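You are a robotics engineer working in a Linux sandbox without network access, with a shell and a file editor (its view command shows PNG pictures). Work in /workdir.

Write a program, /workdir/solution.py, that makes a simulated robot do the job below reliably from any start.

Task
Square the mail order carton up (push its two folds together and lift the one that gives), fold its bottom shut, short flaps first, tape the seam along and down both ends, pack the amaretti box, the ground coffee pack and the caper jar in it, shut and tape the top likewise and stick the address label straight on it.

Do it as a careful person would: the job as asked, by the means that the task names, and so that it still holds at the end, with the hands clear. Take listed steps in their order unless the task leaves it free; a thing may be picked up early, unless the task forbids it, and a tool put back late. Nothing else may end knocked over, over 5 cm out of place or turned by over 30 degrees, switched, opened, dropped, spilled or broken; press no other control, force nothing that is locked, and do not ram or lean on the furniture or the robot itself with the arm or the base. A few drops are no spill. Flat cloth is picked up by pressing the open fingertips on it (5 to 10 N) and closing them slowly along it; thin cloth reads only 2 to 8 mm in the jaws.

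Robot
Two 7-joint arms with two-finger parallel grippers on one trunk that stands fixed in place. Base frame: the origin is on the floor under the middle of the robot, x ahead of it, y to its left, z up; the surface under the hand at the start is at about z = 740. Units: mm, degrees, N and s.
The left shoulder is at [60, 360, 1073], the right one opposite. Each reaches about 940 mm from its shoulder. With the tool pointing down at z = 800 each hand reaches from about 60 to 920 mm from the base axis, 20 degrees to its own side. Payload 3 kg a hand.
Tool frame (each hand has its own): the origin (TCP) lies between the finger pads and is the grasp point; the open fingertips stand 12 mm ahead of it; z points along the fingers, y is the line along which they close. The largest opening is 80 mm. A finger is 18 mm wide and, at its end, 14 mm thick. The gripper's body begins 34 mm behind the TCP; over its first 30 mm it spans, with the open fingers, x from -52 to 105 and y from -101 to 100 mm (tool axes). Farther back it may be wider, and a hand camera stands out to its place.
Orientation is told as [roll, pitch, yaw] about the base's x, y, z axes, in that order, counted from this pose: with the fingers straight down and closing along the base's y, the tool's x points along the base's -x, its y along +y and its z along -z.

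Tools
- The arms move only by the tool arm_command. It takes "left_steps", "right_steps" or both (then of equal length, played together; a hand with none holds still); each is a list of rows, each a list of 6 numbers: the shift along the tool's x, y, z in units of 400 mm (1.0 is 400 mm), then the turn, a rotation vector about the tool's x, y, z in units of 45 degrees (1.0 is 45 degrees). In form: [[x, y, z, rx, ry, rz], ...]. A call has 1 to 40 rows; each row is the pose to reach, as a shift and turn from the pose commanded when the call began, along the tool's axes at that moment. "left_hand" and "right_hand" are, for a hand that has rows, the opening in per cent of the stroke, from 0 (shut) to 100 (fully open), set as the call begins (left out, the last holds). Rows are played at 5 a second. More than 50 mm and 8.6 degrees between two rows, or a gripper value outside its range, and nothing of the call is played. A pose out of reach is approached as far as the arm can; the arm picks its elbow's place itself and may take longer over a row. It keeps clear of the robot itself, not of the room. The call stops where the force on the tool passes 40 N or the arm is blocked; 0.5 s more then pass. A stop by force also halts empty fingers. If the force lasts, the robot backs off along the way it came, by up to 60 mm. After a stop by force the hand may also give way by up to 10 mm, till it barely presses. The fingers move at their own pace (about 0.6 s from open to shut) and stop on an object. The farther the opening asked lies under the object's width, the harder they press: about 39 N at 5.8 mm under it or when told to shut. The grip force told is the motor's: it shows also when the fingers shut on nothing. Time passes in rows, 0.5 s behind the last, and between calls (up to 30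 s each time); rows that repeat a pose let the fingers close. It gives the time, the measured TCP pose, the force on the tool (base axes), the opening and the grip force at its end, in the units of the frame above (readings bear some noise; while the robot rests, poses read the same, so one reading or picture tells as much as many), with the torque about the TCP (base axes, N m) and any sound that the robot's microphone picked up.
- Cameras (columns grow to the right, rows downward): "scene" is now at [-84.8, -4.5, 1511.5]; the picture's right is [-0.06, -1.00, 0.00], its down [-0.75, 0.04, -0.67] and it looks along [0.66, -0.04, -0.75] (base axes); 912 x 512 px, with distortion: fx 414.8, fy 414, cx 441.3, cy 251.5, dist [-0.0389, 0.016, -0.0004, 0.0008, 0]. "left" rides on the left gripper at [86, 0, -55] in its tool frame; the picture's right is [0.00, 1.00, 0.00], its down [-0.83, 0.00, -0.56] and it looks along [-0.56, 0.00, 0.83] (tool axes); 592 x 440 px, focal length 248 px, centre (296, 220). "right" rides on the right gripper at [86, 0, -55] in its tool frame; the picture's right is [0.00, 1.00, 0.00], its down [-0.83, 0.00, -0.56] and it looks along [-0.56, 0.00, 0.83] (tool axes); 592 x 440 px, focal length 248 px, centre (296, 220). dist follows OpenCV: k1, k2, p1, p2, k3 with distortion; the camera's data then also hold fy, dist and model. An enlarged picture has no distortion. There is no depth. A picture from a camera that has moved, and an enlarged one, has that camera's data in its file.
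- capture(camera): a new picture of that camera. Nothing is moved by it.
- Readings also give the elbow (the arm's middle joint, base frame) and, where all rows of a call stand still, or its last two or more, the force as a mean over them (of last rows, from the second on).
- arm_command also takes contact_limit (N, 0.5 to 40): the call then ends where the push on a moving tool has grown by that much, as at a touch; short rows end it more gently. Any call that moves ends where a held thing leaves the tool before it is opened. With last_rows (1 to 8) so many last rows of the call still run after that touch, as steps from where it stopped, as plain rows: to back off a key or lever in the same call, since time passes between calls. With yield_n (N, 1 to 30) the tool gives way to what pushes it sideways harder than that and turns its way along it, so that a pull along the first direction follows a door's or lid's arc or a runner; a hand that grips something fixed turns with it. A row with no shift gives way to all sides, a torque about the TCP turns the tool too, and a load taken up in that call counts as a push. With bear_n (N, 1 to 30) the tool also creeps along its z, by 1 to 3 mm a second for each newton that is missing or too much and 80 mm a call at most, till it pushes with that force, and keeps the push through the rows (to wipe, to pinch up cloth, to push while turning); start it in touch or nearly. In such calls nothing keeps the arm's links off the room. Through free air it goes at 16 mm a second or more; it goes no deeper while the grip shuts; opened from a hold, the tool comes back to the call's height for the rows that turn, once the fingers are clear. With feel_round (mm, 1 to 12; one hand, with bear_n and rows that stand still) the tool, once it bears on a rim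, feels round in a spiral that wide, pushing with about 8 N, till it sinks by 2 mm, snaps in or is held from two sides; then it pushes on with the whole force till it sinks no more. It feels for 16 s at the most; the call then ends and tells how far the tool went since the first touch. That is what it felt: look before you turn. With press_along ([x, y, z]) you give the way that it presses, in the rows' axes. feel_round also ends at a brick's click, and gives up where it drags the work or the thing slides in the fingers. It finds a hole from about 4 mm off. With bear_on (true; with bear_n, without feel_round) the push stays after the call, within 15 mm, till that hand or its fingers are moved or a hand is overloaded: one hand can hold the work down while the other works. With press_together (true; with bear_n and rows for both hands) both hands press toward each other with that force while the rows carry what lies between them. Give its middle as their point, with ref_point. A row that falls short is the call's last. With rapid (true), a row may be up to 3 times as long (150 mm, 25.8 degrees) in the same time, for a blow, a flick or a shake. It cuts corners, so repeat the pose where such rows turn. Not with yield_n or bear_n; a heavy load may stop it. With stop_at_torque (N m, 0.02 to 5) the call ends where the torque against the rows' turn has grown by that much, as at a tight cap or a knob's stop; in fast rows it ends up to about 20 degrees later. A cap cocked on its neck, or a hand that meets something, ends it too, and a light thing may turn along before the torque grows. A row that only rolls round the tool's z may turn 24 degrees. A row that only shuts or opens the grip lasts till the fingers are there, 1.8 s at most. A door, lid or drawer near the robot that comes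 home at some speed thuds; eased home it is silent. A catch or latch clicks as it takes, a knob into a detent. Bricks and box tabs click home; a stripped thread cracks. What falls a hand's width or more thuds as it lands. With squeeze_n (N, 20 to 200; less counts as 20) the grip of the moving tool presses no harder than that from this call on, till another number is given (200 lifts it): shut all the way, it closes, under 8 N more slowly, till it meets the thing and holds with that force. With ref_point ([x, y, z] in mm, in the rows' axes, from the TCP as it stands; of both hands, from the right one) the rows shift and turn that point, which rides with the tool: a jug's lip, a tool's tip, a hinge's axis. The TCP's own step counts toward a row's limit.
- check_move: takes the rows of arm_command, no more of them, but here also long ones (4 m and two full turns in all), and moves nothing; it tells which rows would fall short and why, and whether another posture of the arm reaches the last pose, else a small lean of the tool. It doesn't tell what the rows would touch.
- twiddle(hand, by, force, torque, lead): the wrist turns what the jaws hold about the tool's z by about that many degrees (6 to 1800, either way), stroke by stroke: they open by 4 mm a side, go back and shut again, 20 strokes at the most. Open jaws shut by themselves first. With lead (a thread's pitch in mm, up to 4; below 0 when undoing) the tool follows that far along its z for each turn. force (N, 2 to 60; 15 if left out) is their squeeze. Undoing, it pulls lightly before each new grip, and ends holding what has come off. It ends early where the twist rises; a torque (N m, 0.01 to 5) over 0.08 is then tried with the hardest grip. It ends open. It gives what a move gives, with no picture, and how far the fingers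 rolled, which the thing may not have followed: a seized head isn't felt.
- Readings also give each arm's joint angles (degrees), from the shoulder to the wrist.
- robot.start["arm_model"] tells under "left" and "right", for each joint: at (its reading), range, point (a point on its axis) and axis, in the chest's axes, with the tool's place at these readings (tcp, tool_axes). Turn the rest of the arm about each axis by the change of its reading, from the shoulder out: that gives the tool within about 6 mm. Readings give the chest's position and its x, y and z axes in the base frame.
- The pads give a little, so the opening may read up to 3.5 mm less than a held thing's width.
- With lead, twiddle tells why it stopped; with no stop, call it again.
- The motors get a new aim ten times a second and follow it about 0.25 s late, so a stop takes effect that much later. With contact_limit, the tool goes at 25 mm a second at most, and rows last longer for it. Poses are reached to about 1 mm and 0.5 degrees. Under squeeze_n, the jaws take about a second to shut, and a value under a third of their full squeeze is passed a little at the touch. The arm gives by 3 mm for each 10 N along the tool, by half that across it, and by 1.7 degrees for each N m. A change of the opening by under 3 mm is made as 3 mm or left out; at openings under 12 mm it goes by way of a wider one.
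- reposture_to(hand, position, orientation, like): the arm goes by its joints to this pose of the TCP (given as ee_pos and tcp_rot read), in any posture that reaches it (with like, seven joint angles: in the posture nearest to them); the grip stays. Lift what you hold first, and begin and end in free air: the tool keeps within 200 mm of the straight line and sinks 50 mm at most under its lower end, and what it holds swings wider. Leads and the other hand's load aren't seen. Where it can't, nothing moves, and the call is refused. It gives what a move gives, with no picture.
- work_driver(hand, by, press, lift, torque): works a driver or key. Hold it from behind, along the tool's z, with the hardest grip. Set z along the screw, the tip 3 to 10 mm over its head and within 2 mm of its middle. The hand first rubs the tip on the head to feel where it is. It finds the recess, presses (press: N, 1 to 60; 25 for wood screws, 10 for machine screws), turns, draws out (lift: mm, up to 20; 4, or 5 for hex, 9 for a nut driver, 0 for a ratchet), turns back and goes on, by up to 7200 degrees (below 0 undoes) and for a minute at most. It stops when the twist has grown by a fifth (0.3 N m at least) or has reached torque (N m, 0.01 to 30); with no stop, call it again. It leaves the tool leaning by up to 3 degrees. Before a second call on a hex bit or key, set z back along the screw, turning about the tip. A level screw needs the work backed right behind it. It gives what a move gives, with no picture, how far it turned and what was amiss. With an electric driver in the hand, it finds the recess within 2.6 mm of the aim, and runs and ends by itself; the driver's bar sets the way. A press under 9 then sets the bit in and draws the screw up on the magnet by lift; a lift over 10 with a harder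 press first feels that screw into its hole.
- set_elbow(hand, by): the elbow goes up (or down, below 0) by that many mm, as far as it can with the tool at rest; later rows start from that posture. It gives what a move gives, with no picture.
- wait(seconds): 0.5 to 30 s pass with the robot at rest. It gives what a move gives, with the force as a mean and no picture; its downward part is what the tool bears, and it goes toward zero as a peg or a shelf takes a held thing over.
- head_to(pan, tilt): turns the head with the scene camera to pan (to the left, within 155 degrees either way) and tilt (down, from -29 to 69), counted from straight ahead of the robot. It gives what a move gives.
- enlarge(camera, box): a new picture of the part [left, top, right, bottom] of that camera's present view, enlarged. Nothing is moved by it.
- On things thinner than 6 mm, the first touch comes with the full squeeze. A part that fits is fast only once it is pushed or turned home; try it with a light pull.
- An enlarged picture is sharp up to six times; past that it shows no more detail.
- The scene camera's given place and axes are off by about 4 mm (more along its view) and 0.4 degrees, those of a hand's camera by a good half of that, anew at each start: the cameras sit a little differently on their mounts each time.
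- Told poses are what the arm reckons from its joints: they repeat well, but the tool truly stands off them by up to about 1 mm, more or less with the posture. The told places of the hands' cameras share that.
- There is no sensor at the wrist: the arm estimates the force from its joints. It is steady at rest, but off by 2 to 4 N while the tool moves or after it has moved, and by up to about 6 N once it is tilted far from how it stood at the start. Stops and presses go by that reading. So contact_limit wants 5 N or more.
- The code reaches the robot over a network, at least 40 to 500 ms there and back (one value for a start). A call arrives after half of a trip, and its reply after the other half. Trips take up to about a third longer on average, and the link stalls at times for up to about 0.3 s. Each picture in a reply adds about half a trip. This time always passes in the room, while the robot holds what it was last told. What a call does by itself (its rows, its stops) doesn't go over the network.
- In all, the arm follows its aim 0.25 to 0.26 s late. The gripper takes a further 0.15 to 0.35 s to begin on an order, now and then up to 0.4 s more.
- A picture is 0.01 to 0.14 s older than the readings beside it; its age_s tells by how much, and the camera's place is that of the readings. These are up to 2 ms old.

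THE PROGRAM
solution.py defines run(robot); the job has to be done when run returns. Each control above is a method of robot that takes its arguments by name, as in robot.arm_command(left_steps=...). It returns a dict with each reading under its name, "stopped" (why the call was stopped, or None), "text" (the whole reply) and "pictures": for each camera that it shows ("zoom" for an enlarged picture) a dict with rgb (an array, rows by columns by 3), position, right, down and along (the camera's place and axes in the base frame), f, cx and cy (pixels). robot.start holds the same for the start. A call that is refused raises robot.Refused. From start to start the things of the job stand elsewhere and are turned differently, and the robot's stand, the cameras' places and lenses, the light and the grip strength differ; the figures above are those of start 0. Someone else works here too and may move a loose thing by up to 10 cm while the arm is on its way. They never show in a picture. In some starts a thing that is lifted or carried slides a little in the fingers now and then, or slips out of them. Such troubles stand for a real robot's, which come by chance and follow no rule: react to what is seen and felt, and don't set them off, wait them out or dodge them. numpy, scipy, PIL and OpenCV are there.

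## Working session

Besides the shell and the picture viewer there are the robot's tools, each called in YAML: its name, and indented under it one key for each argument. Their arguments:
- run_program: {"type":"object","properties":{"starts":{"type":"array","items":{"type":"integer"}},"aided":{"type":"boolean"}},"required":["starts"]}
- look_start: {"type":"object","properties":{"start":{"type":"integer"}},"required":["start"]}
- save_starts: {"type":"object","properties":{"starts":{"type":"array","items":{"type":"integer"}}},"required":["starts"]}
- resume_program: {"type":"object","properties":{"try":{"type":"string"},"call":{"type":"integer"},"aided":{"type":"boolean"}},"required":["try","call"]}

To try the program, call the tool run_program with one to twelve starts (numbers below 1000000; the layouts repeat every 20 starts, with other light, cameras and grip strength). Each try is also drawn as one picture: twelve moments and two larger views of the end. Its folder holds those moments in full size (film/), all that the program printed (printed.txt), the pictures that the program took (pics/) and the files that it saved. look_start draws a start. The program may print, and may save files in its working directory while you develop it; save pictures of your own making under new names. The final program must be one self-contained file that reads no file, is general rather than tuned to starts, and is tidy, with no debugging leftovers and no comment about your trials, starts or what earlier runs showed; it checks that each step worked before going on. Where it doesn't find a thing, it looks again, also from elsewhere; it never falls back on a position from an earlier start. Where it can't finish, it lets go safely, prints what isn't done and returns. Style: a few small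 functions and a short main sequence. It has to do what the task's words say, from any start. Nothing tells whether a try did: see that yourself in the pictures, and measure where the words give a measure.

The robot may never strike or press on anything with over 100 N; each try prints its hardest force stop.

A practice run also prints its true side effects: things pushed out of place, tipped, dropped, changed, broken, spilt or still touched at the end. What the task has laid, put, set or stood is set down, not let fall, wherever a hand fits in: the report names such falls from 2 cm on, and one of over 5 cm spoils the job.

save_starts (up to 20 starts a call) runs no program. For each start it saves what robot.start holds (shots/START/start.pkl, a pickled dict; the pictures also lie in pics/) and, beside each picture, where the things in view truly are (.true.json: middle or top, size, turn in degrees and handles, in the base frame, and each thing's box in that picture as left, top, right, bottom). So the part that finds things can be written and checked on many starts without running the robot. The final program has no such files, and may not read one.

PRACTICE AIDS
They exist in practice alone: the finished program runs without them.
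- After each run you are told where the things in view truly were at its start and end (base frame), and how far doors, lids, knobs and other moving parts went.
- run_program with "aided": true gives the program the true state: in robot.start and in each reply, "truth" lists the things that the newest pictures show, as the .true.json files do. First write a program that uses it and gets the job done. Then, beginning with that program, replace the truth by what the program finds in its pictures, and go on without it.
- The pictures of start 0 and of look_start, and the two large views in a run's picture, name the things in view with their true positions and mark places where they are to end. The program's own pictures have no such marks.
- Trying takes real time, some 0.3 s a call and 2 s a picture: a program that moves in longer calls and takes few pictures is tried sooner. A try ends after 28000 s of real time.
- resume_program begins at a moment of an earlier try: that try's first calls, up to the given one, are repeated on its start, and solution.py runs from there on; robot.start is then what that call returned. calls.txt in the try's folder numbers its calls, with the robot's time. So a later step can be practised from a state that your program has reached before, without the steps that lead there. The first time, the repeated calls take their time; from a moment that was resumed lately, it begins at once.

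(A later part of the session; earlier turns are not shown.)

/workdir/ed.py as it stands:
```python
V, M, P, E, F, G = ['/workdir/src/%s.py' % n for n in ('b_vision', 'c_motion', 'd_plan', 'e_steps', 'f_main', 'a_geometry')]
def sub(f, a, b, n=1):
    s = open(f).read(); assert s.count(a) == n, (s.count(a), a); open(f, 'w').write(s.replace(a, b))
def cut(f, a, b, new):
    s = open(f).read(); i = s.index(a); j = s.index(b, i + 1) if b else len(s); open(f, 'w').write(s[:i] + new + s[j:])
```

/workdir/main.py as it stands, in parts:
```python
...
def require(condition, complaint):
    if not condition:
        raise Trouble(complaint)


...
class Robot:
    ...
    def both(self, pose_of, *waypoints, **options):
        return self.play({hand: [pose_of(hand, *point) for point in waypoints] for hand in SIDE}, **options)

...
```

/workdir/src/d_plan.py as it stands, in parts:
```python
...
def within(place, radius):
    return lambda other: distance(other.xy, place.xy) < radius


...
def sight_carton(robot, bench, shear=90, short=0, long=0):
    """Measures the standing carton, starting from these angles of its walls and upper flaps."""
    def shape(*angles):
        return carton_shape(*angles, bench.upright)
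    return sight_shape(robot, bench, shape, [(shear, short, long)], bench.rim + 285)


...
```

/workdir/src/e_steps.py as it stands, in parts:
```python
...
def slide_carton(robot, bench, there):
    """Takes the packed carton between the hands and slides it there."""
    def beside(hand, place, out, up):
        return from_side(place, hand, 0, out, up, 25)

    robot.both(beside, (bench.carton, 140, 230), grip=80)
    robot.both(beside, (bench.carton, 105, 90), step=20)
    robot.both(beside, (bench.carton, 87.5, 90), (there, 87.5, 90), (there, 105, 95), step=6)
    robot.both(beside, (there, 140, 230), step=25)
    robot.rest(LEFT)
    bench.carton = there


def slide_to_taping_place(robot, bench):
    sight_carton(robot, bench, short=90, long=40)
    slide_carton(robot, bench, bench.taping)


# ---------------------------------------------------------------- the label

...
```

```bash
cd /workdir && python3 - <<'E'
from ed import *
sub(E,"robot.both(beside, (bench.carton, 87.5, 90), (there, 87.5, 90), (there, 105, 95), step=6)","robot.both(beside, (bench.carton, 84.5, 90), (there, 84.5, 90), (there, 105, 95), step=6)")
sub(E,"""    slide_carton(robot, bench, bench.taping)
""","""    slide_carton(robot, bench, bench.taping)
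    sight_carton(robot, bench, short=90, long=40)
    require(within(bench.taping, 25)(bench.carton), "the carton is off its place")
""")
E
grep -h -B2 "TROUBLE.*long flaps did not" runs/084*/log.txt | cut -c1-170; grep -h "held at" runs/08[48]*/log.txt | awk '{print $NF}' | sort | tr '\n' ' '; echo; grep -B3 "TROUBLE" runs/084_start44/log.txt runs/084_start32/log.txt | cut -c18-330
```

```text
[148] picture right bbf=90 btf=1 bw=92 fbf=90 ftf=1 lbf=91 ltf=-1 lw=87 I[613.0, -121.0, 921.0] -164.0 
   held at (608.5 -107.8 12.0) match 0.82
!! TROUBLE <run_path>.Trouble: the long flaps did not go down
--
[136] picture right bbf=88 btf=1 bw=92 fbf=88 ftf=1 lbf=90 ltf=-1 lw=87 I[513.0, -218.0, 921.0] -156.0 
   held at (504.5 -209.0 23.0) match 0.83
!! TROUBLE <run_path>.Trouble: the long flaps did not go down
--
[155] picture right bbf=90 btf=1 bw=92 fbf=90 ftf=1 lbf=89 lw=87 rbf=91 rtf=0 rw=87 C[ 509.5 -218.   871.5] yaw 24.2 
   held at (503.8 -208.5 22.8) match 0.84
!! TROUBLE <run_path>.Trouble: the long flaps did not go down
0.82 0.83 0.84 0.84 0.84 0.84 0.85 0.85 0.86 0.86 0.86 0.88 0.88 0.89 0.90 0.90 0.90 0.90 0.90 0.90 0.90 0.91 0.91 0.91 0.91 0.91 0.91 0.91 0.91 0.92 0.92 0.92 0.92 0.92 0.92 0.92 0.92 0.92 0.92 0.92 0.93 0.93 0.93 0.93 0.93 0.93 0.93 0.93 0.93 0.93 0.94 0.95 0.95 
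log.txt-[68] push_folds_together:861 t=158 l p[438.7   5.1 828.5] r[  0 -10 -66] F[-0.6 -1.4  0.8] T[10 -8 15] o61.8 g0 e1345 | r p[ 609.6 -371.1  833.1] r[  0 -10 114] F[ 2.8  0.7 -2.1] T[-7 33  2] o60.2 g0 e1326  
log.txt-[69] push_folds_together:862 t=160 l p[438.5   5.1 771. ] r[  0 -10 -66] F[-1.  -0.5  3.3] T[19 -9 14] o61.8 g0 e1311 | r p[ 609.7 -371.7  776.2] r[  0 -10 114] F[ 0.6 -0.5 -0.7] T[17  7 -2] o60.2 g0 e1297  
log.txt-[70] push_folds_together:863 t=162 l p[439.2   4.8 753.8] r[  0 -10 -66] F[ 0.6 -0.4  2.3] T[16  4 13] o61.8 g0 e1300 | r p[ 609.  -370.9  757.6] r[  0 -10 114] F[ 1.3  0.7 -1.8] T[ 0 22  5] o60.2 g0 e1287  
log.txt:!! TROUBLE <run_path>.Trouble: the arm was stopped: stopped in row 10 (left hand): the force on the tool passed its limit at 40 N (the readings are from after the stop); the commanded pose is now the measured on

log.txt-[497] lay_label:1457 t=1084 r p[ 465.  -174.4  882.3] r[-30   0 113] F[-1.3  1.3 -0.8] T[ 13  -2 -25] o16.6 g0 e1373  
log.txt-[498] lay_label:1459 t=1086 r p[ 437.9 -185.5  906.8] r[-30   0 113] F[ 0.4 -0.2 -0.8] T[28 12 -4] o16.6 g0 e1388  
log.txt-[499] lay_label:1460 t=1091 r p[ 450.7 -215.8  963.1] r[-15   0 113] F[ 0.1  0.2 -1.2] T[ 1  3 -3] o16.6 g0 e1380  
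log.txt:!! TROUBLE <run_path>.Trouble: the arm was stopped: stopped in row 5 (right hand): the arm was blocked; the commanded pose is now the measured one

log.txt-[32] picture left bbf=0 bw=178 fbf=0 ftf=0 lbf=0 ltf=0 lw=2 rbf=0 I[677.0, -208.0, 818.0] -99.0 
log.txt-[33] pick_good:757 t=75 l p[655.2 -39.7 830.3] r[0 0 7] F[ 1.5 -0.5 -0.7] T[-1  2  7] o62.3 g0 e1230  
log.txt-[34] pick_good:758 t=77 l p[655.7 -39.5 796.7] r[0 0 7] F[ 2.2 -1.8  1.9] T[-1 13 18] o62.4 g0 e1210  
log.txt:!! TROUBLE <run_path>.Trouble: something is in the way of the ground coffee pack

log.txt-[78] push_folds_together:864 t=188 l p[583.  -33.9 760.7] r[  0 -10 -95] F[ 1.9  5.7 19. ] T[ 7  9 -2] o58.7 g0 e1236 | r p[ 550.7 -399.9  842.5] r[  0 -10  85] F[ -1.7 -18.3   1.2] T[-9 10  7] o60.0 g0 e1356  
log.txt-[79] push_folds_together:865 t=189 l p[583.  -33.7 760.7] r[  0 -10 -95] F[ 1.7  6.2 19.1] T[ 7  6 -7] o58.7 g0 e1236 | r p[ 550.7 -399.6  842.4] r[  0 -10  85] F[ -1.5 -17.8   1.1] T[-10  10   4] o60.0 g0 e1356  
log.txt-[80] push_folds_together:874 t=191 l p[583.4 -23.1 760.2] r[  0 -23 -95] F[-0.1 -2.4  0.2] T[  9 -32   2] o58.9 g0 e1226 | r p[ 554.5 -377.8  879.3] r[ 0 -9 85] F[ 0.   0.4 -0.9] T[ -7 -11  -3] o60.0 g0 e1370  
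log.txt:!! TROUBLE <run_path>.Trouble: the arm was stopped: stopped in row 6 (right hand): the force on the tool passed its limit at 43 N (the readings are from after the stop); the commanded pose is now the measured on

log.txt-[121] square_carton:926 t=301 l p[ 567.6  -73.  1059.9] r[  0   0 -72] F[ 1.6  0.3 -0.4] T[-13   8   5] o24.4 g0 e1330 | r p[ 548.2 -268.4 1059.4] r[  0   0 -72] F[ 0.5 -0.4 -0.7] T[ 4 15 -4] o24.0 g0 e1397  
log.txt-[122] square_carton:927 t=303 l p[ 567.1  -70.9 1025.8] r[  0   0 -72] F[ 1.4 -0.8  0.4] T[11  4 12] o24.4 g0 e1325 | r p[ 548.5 -268.3 1024.6] r[  0   0 -72] F[ 0.3 -1.6 -0.2] T[17  9  2] o24.0 g0 e1394  
log.txt-[123] square_carton:928 t=306 l p[567.  -71.2 995.3] r[  0   0 -72] F[ 1.4 -1.2 -1.6] T[11 -2  2] o24.4 g0 e1318 | r p[ 548.8 -268.3  996.6] r[  0   0 -72] F[ 0.4 -0.8  1.1] T[-3 -9 -8] o24.0 g0 e1393  
log.txt:!! TROUBLE <run_path>.Trouble: a finger met the edge of a flap
```

```bash
cd /workdir; ls; cat mk.sh; wc -l src/*.py; grep -n "distance" src/*.py
```

```text
__pycache__
chk.py
chk2.py
chk3.py
cls.py
cstat.py
dev.py
drift.py
ed.py
geo.py
kin.py
last.sh
lay.py
lays.py
lg.sh
lib0.py
lq.sh
main.py
mk.sh
mont.py
pic.py
pics
pv.py
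runs
scan_extra.py
shots
solution.py
src
src_054
src_055
src_057
src_062
src_065
src_070
src_072
src_073
src_074
src_087
start0
t1.py
t10.py
t2.py
t3.py
t4.py
t5.py
t6.py
t7.py
t8.py
t9.py
tab.py
tclear.py
tdraw.py
tendpic.py
tends.py
tflat.py
tgoods.py
tgun.py
tl.sh
tlab.py
tnear.py
tover.py
tplan.py
tr.sh
tscene.py
tshow.py
tslip.py
tspot.py
tv1.py
tv2.py
tv3.py
tv4.py
tv5.py
tv6.py
tv7.py
tv8.py
tv9.py
tyaw.py
v
#!/bin/bash
# mk.sh [until] [from_run after_step]: builds solution.py with the dev overlay
cd /workdir; cat src/[a-f]_*.py > main.py; cat main.py dev.py > solution.py
echo "UNTIL='${1:-}'" >> solution.py
if [ -n "$2" ]; then C=$(grep -- "-- done $3 at" runs/$2/log.txt | awk '{print $NF}'); echo "FROM=('$2','$3'); CALL0=$C" >> solution.py; echo "resume $2 call $C"; else echo "FROM=None; CALL0=0" >> solution.py; fi
[ -f extra.py ] && cat extra.py >> solution.py
python3 -m py_compile solution.py
  174 src/a_geometry.py
  207 src/b_vision.py
  134 src/c_motion.py
  226 src/d_plan.py
  763 src/e_steps.py
   29 src/f_main.py
 1533 total
src/a_geometry.py:64:def distance(a, b):
src/b_vision.py:38:            near = samples[distance(samples[:, :2], grey[:2]) < radius]
src/c_motion.py:65:            swing = distance(start[:, 3:6], end[:, 3:6]) + abs(start[:, 6] - end[:, 6])
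src/c_motion.py:66:            count = max(distance(start[:, :3], end[:, :3]).max() / step, swing.max() / np.clip(step / 2, 3, 8), 0.5)
src/c_motion.py:88:        shift, swing = distance(position, self.aim[hand][0]), np.linalg.norm(rotvec(axes.T @ self.aim[hand][1]))
src/c_motion.py:116:            if distance(self.aim[hand][0], home) > 10 or twist > 30:
src/d_plan.py:51:    return REACH - distance(place.world((along, across, 0))[:2], SHOULDER[hand])
src/d_plan.py:71:    return lambda other: distance(other.xy, place.xy) < radius
src/d_plan.py:144:        return min(room, 12) - 0.04 * distance(place.xy, (555, -170)) - 0.1 * place.yaw
src/d_plan.py:156:    """The right wrist and the gun's handle have to keep their distance from the shoulder at either end."""
src/d_plan.py:157:    near, far, handle = distance(place.world([(-390, -195, 0), (140, -195, 0), (-420, 0, 0)])[:, :2], SHOULDER[RIGHT])
src/d_plan.py:181:        return min(room, 25) - 0.01 * distance(flat.xy, (570, -215)) - 0.1 * abs(flat.yaw - 90)
src/d_plan.py:205:               - 0.15 * distance(grasp.xy, place.xy) - 0.01 * abs(SIDE[hand] * grasp.yaw + 45))
src/d_plan.py:223:        return min(room, 25) - 0.02 * distance(place.xy, bench.goods[name].xy)
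src/e_steps.py:461:    require(match > 0.75 and distance(seen.xy, box.xy) < 10, "the long flaps did not go down")
src/e_steps.py:480:        return distance(ends, SHOULDER[RIGHT]).min() > 78 and self.robot.reaches(RIGHT, *map(self.grasp, places))
src/e_steps.py:548:        ends.append(distance(strip[:, :2], wall[:, :2]) > 0.055)
```

```bash
cd /workdir; cat src/a_geometry.py src/b_vision.py
```

```text
"""Sets up a mail order carton, packs it, tapes it and labels it. Lengths are in mm, angles in degrees."""
from contextlib import contextmanager, suppress
from dataclasses import dataclass

import cv2
import numpy as np
from scipy.spatial.transform import Rotation

X, Y, Z = np.eye(3)
LEFT, RIGHT = "left", "right"
SIDE = {LEFT: 1, RIGHT: -1}
DOWN = np.diag([-1.0, 1.0, -1.0])  # tool axes with the fingers down, closing along y
TABLE = 740
TIP = 12  # from the TCP to the fingertips

# The carton: half its length and width between the creases, its walls' and flaps' height.
LENGTH, WIDTH, WALL, FLAP = 112, 76.5, 112, 75
GOODS = {  # colour, size, and the opening to ask for a grip that leaves no dent
    "amaretti box": ("red", (100, 52, 50), 47.5),
    "ground coffee pack": ("green", (90, 48, 45), 41),
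    "caper jar": ("gold", (52, 52, 60), 34),
}


class Trouble(Exception):
    """A step did not go as it should."""


class OutOfReach(Trouble):
    """An arm fell short of its aim."""


class GivenUp(Exception):
    """A step went wrong time and again."""


def require(condition, complaint):
    if not condition:
        raise Trouble(complaint)


# ---------------------------------------------------------------- geometry

def sin(angle):
    return np.sin(np.radians(angle))


def cos(angle):
    return np.cos(np.radians(angle))


def wrap(angle, period=360, around=0):
    return (angle - around + period / 2) % period - period / 2 + around


def turn(axis, angle):
    return Rotation.from_rotvec(np.multiply(axis, angle), degrees=True).as_matrix()


def rotvec(matrix):
    return Rotation.from_matrix(matrix).as_rotvec(degrees=True)


def distance(a, b):
    return np.linalg.norm(np.subtract(a, b), axis=-1)


@dataclass(frozen=True)
class Place:
    """A point of the table and a heading; its own coordinates are along, across (to the left) and up."""
    x: float
    y: float
    yaw: float = 0.0

    @property
    def xy(self):
        return np.array([self.x, self.y])

    @property
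    def axes(self):
        c, s = cos(self.yaw), sin(self.yaw)
        return np.array([[c, -s, 0], [s, c, 0], [0, 0, 1]])

    def world(self, points):
        return np.asarray(points) @ self.axes.T + (self.x, self.y, TABLE)

    def local(self, points):
        return (np.asarray(points) - (self.x, self.y, TABLE)) @ self.axes

    def moved(self, along=0, across=0, yaw=0):
        return Place(*self.world((along, across, 0))[:2], self.yaw + yaw)

    def pose(self, along, across, up, yaw=0, roll=0, pitch=0):
        """The tool pose here: fingers down, turned by yaw, then leaned about this place's own axes."""
        return self.world((along, across, up)), self.axes @ turn(Y, pitch) @ turn(X, roll) @ turn(Z, yaw) @ DOWN


def between(a, b, count):
    return [Place(*values) for values in np.linspace((a.x, a.y, a.yaw), (b.x, b.y, b.yaw), count)]


def offset(pose, shift=(0, 0, 0), tool=(0, 0, 0)):
    """The pose shifted along the base's axes and along its own."""
    return pose[0] + shift + pose[1] @ tool, pose[1]


def block(along, across, up):
    """The points of a lattice; with two values each, the corners of a block."""
    return np.array([(a, b, c) for a in along for b in across for c in up], float)


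def disc(radius, up, along=0, across=0):
    return np.array([(along + radius * cos(a), across + radius * sin(a), z) for a in range(0, 360, 15) for z in up])


def patch(along, across):
    """Points spread over a rectangle."""
    return block(*(np.linspace(a, b, int((b - a) / 12) + 2) for a, b in (along, across)), [0])


def gap(points, place, along, across):
    """How far the nearest of the points lies outside a rectangle of that place (below 0: inside)."""
    low, high = np.transpose([along, across])
    out = np.abs(place.local(points)[:, :2] - (low + high) / 2) - (high - low) / 2
    return (np.linalg.norm(np.maximum(out, 0), axis=1) + np.minimum(out.max(axis=1), 0)).min()


# ---------------------------------------------------------------- shapes, each a list of convex parts

def carton_shape(shear, short=0, long=0, upright=False):
    """The standing carton, its upper flaps folded in by these angles; upright: on its shut bottom."""
    base, lower = (2, 90) if upright else (FLAP, 0)
    slant = np.array([cos(shear), sin(shear), 0])
    parts = []
    for side in (1, -1):
        end = side * (LENGTH - 2) * X, (WIDTH - 4) * slant, side * np.cross(slant, Z), short, 4
        flank = side * WIDTH * slant, (LENGTH - 3.5) * X, side * Y, long, 0
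        for middle, half, out, upper, sunk in (end, flank):
            corners = middle + block((-1, 1), (-1.7, 1.7), [0]) @ (half, out, Z)
            sheets = [(base + sunk, FLAP * (-cos(lower) * Z - sin(lower) * out)),
                      (base, WALL * Z),
                      (base + WALL - sunk, FLAP * (cos(upper) * Z - sin(upper) * out))]
            parts += [np.r_[corners, corners + extent] + level * Z for level, extent in sheets]
    return parts


def lying_shape(shear):
    """The carton on its front wall; the bottom flaps point across, the left fold lies ahead."""
    rest = np.array([0, -FLAP - WALL / 2, WIDTH * sin(shear) + 3.5])
    return [part @ turn(X, 90) + rest for part in carton_shape(shear)]


def middle_height(tip):
    """Of the carton with its bottom shut, tipped so far from bottom up."""
    return 94.7 * abs(cos(tip)) + 114 * abs(sin(tip))


def tipped_shape(tip):
    tip = 90 * round(tip / 90)
    return [(part - middle_height(0) * Z) @ turn(Y, -tip) + middle_height(tip) * Z for part in carton_shape(90, 90, 90)]


def good_shape(name):
    length, width, height = GOODS[name][1]
    if name == "caper jar":
        return [disc(19.5, (height - 9, height))]  # its lid
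    return [block((-length / 2, length / 2), (-width / 2, width / 2), (0, height))]


def label_shape(up):
    return [block((-57, 57), (-38, 38), [up])]


GUN_SHAPE = [disc(35, [56], 36.5, 10), block((-153, -22), (-27.5, -7.5), (9, 37))]  # its red hub and handle


# ---------------------------------------------------------------- vision

# A colour is a list of blocks in log(red/green), log(blue/green), log(brightness) and the first two's sum,
# each counted from the table's grey. Red and green have paler blocks for where a lamp glares on them.
ANY = (-9, 9)
CARD, TAPE = ((0.08, 0.3), (-0.52, -0.15), ANY, (-9, 0.015)), ((0.27, 0.7), (-9, -0.52), ANY, ANY)
COLOURS = {
    "card": [CARD],
    "tape": [TAPE],
    "carton": [CARD, TAPE],
    "red": [((0.9, 9), ANY, ANY, ANY), ((0.55, 9), (-0.45, 9), ANY, ANY), ((0.2, 9), (-0.07, 9), (0, 9), ANY)],
    "green": [((-9, -0.13), (-0.6, 0.1), ANY, ANY), ((-9, -0.05), (-0.2, 0.06), (0.3, 0.72), ANY)],
    "gold": [((0.08, 0.36), (-9, -0.52), ANY, ANY)],
    "white": [((-0.12, 0.12), (-0.2, 0.15), (0.72, 9), ANY)],
    "table": [((-0.08, 0.08), (-0.1, 0.1), (-0.7, 0.6), ANY)],
}
FINGER_ROW = 280  # in a hand's picture, the fingers show below this row


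class Picture:
    """A camera's picture with its colour cast taken out."""

    def __init__(self, data, on_hand):
        self.origin = np.array(data["position"], float)
        self.axes = np.array([data["right"], data["down"], data["along"]], float)
        self.lens = np.array([[data["f"], 0, data["cx"]], [0, data.get("fy") or data["f"], data["cy"]], [0, 0, 1]])
        rgb = np.ascontiguousarray(data["rgb"][:, :, :3])
        if data.get("dist") is not None:
            rgb = cv2.undistort(rgb, self.lens, np.array(data["dist"], float))
        red, green, blue = np.moveaxis(np.log(cv2.GaussianBlur(rgb.astype(np.float32), (0, 0), 0.8) + 4), 2, 0)
        tones = np.dstack([red - green, blue - green, green, red + blue - 2 * green])
        samples = tones[::4, ::4].reshape(-1, 4)
        samples = samples[(samples[:, 2] > 3.3) & (samples[:, 2] < 4.8)]
        grey = np.array([0.05, -0.05, 4.2, 0])
        for radius in (0.2, 0.12, 0.08, 0.05):
            near = samples[distance(samples[:, :2], grey[:2]) < radius]
            grey = np.median(near, axis=0) if len(near) else grey
        self.tones = tones - grey
        self.tones[rgb.min(axis=2) > 215] *= 0, 0, 1, 0  # what is overexposed is white
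        self.open = np.ones(green.shape, bool)
        self.open[FINGER_ROW:] = not on_hand
        self.print_size = 7 if on_hand else 3

    def mask(self, colour):
        bounds = np.array(COLOURS[colour], float).swapaxes(1, 2)
        return np.any([cv2.inRange(self.tones, low.copy(), high.copy()) for low, high in bounds], axis=0)

    def carton_mask(self, has_bottom):
        """Card and tape, with all that they enclose if it has a bottom, else without the shaded table inside."""
        mask = self.mask("carton").astype(np.uint8)
        if not has_bottom:
            return (mask > 0) & (self.tones[:, :, 2] > -0.7)
        outlines = cv2.findContours(cv2.medianBlur(mask, 3), cv2.RETR_EXTERNAL, cv2.CHAIN_APPROX_SIMPLE)[0]
        return cv2.drawContours(mask, outlines, -1, 1, cv2.FILLED) > 0

    def pixels(self, points):
        seen = (points - self.origin) @ self.axes.T @ self.lens.T
        return seen[:, :2] / np.maximum(seen[:, 2:], 20)

    def tones_at(self, points):
        return cv2.remap(self.tones, self.pixels(points).astype(np.float32)[None], None, cv2.INTER_NEAREST)[0]

    def shows(self, colour, points):
        """Tells for each of these points whether the picture has the colour there."""
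        pixels = self.pixels(points).astype(np.float32)[None]
        return cv2.remap(self.mask(colour).astype(np.uint8), pixels, None, cv2.INTER_NEAREST)[0] > 0

    def points(self, pixels, up):
        """Where these pixels lie, if that is so high over the table."""
        rays = np.c_[pixels, np.ones(len(pixels))] @ np.linalg.inv(self.lens).T @ self.axes
        return self.origin + rays * ((TABLE + up - self.origin[2]) / np.minimum(rays[:, 2:], -0.05))

    def draw(self, parts, place):
        canvas = np.zeros(self.open.shape, np.uint8)
        for part in parts:
            corners = np.round(self.pixels(place.world(part)) * 16).astype(np.int32)
            cv2.fillConvexPoly(canvas, cv2.convexHull(corners), 1, shift=4)
        return canvas

    def blobs(self, colour):
        """The convex outlines of the patches of a colour, largest first. Pale print counts with a patch."""
        mask = self.mask(colour).astype(np.uint8)
        if colour in ("red", "green"):
            reach = np.ones((self.print_size,) * 2)
            mask |= cv2.dilate(cv2.medianBlur(mask, 3), reach) & (self.tones[:, :, 2] > 0.6) & ~self.mask("card")
            mask = cv2.morphologyEx(mask, cv2.MORPH_CLOSE, reach)
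        mask = cv2.medianBlur(mask, 7 if colour == "card" else 3)
        outlines = cv2.findContours(mask, cv2.RETR_EXTERNAL, cv2.CHAIN_APPROX_NONE)[0]
        return sorted((cv2.convexHull(o)[:, 0] for o in outlines if len(o) > 12), key=cv2.contourArea, reverse=True)

    def footprint(self, outline, up):
        """The place, length and width of the least rectangle round an outline at that height."""
        (x, y), (length, width), yaw = cv2.minAreaRect(self.points(outline, up)[:, :2].astype(np.float32))
        if width > length:
            length, width, yaw = width, length, yaw + 90
        return Place(x, y, wrap(yaw, 180)), length, width

    def filled(self, outlines):
        canvas = np.zeros(self.open.shape, np.uint8)
        for outline in outlines:
            cv2.fillConvexPoly(canvas, outline, 1)
        return canvas > 0

    def fit(self, mask, shape, place, angles=(), step=8.0):
        """Shifts, turns and folds shape(*angles) till it covers the mask best. Gives place, angles and the match."""
        gain = cv2.GaussianBlur(np.where(mask, 1, -1).astype(np.float32), (0, 0), 1.5) * self.open

        def drawn(values):
            return self.draw(shape(*values[3:]), Place(*values[:3]))

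        def score(values):
            return gain[drawn(values) > 0].sum()

        values = np.array([place.x, place.y, place.yaw, *angles], float)
        best = score(values)
        moves = np.diag([1, 1] + [0.6] * (len(values) - 2))
        while step > 0.2:
            before = best
            for move in (*moves, *-moves):
                while (trial := score(values + step * move)) > best:
                    values, best = values + step * move, trial
            step = step if best > before else step / 2
        inside = drawn(values)
        near = (cv2.dilate(inside, np.ones((15, 15))) > 0) & self.open
        match = (mask & (inside > 0))[near].sum() / max((mask | (inside > 0))[near].sum(), 1)
        return Place(*values[:3]), values[3:], match


def find_block(picture, colour, parts, wanted):
    """The place of a one-coloured convex thing, among the patches that wanted(place) accepts; or None."""
    found = []
    low, high = parts[0].min(axis=0), parts[0].max(axis=0)
    for outline in picture.blobs(colour):
        place, length, width = picture.footprint(outline, (low[2] + high[2]) / 2)
        if wanted(place) and 0.7 < length / (high - low)[0] < 1.9 and 0.7 < width / (high - low)[1] < 2.6:
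            mask = picture.filled([outline])
            found += [picture.fit(mask, lambda: parts, place.moved(yaw=yaw)) for yaw in (0, 60, -60)]
    place, _, match = max(found, key=lambda fit: fit[2], default=(None, None, 0))
    return Place(place.x, place.y, wrap(place.yaw, 180)) if match > 0.72 else None


def find_good(picture, name, wanted):
    return find_block(picture, GOODS[name][0], good_shape(name), wanted)


def find_label(picture, wanted, up=75):
    return find_block(picture, "white", label_shape(up), wanted)


def shows_handle(picture, gun):
    return picture.shows("red", gun.world(patch((-130, -90), (-20, -12)) + 33 * Z)).mean() > 0.5


def find_gun(picture, wanted):
    found = []
    outlines = [o for o in picture.blobs("red") if wanted(picture.footprint(o, 30)[0])]
    for outline in outlines:
        hub, length, width = picture.footprint(outline, 56)
        if 42 < width and length < 95:
            for yaw in range(-180, 180, 30):
                guess = Place(hub.x, hub.y, yaw).moved(-37, -10)
                found.append(picture.fit(picture.filled(outlines), lambda: GUN_SHAPE, guess))
    place, _, match = max(found, key=lambda fit: fit[2], default=(None, None, 0))
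    return Place(place.x, place.y, wrap(place.yaw)) if match > 0.72 and shows_handle(picture, place) else None


def find_gun_handle(picture, wanted):
    """The middle of the handle, heading for the roll, on whichever side the gun lies."""
    for outline in picture.blobs("red"):
        handle, length, width = picture.footprint(outline, 32)
        if wanted(handle) and 105 < length < 175 and width < 60:
            ends = handle, handle.moved(yaw=180)
            shares = [picture.shows("tape", end.world(patch((70, 180), (-80, 80)) + 50 * Z)).mean() for end in ends]
            if max(shares) > 0.08:
                return ends[np.argmax(shares)]
    return None


def find_flat_carton(picture, wanted):
    for outline in picture.blobs("card"):
        place, length, width = picture.footprint(outline, 8)
        if wanted(place) and abs(length - 375) < 50 and abs(width - 262) < 50:
            place = Place(place.x, place.y, wrap(place.yaw, 180, 80))
            place, _, match = picture.fit(picture.mask("card"), lambda: lying_shape(2), place)
            if match > 0.8:
                return place
    return None


def find_table(picture):
    """The x of the table's front edge, the y of its left one, and points along the foot of the leaflet behind."""
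    xs, ys = np.arange(200, 1200, 4), np.arange(-700, 700, 4)
    pixels = picture.pixels(block(xs, ys, [TABLE])).astype(np.float32).reshape(len(xs), len(ys), 2)

    def plan(colour):
        mask = cv2.remap(picture.mask(colour).astype(np.uint8), pixels, None, cv2.INTER_NEAREST)
        return cv2.morphologyEx(mask, cv2.MORPH_OPEN, np.ones((5, 5)))

    _, patches, sizes, _ = cv2.connectedComponentsWithStats(plan("table"))
    top = patches == 1 + sizes[1:, cv2.CC_STAT_AREA].argmax()
    front = np.percentile(xs[top[:, top.any(axis=0)].argmax(axis=0)], 20) + 10
    left = np.median(ys[::-1][top[abs(xs - front - 200) < 150, ::-1].argmax(axis=1)]) - 10
    paper = plan("white") * (xs > front + 340)[:, None]
    paper[-1] = 1
    return front, left, np.c_[xs[paper.argmax(axis=0)], ys, np.full(len(ys), TABLE)][(ys < 0)][::4]
```

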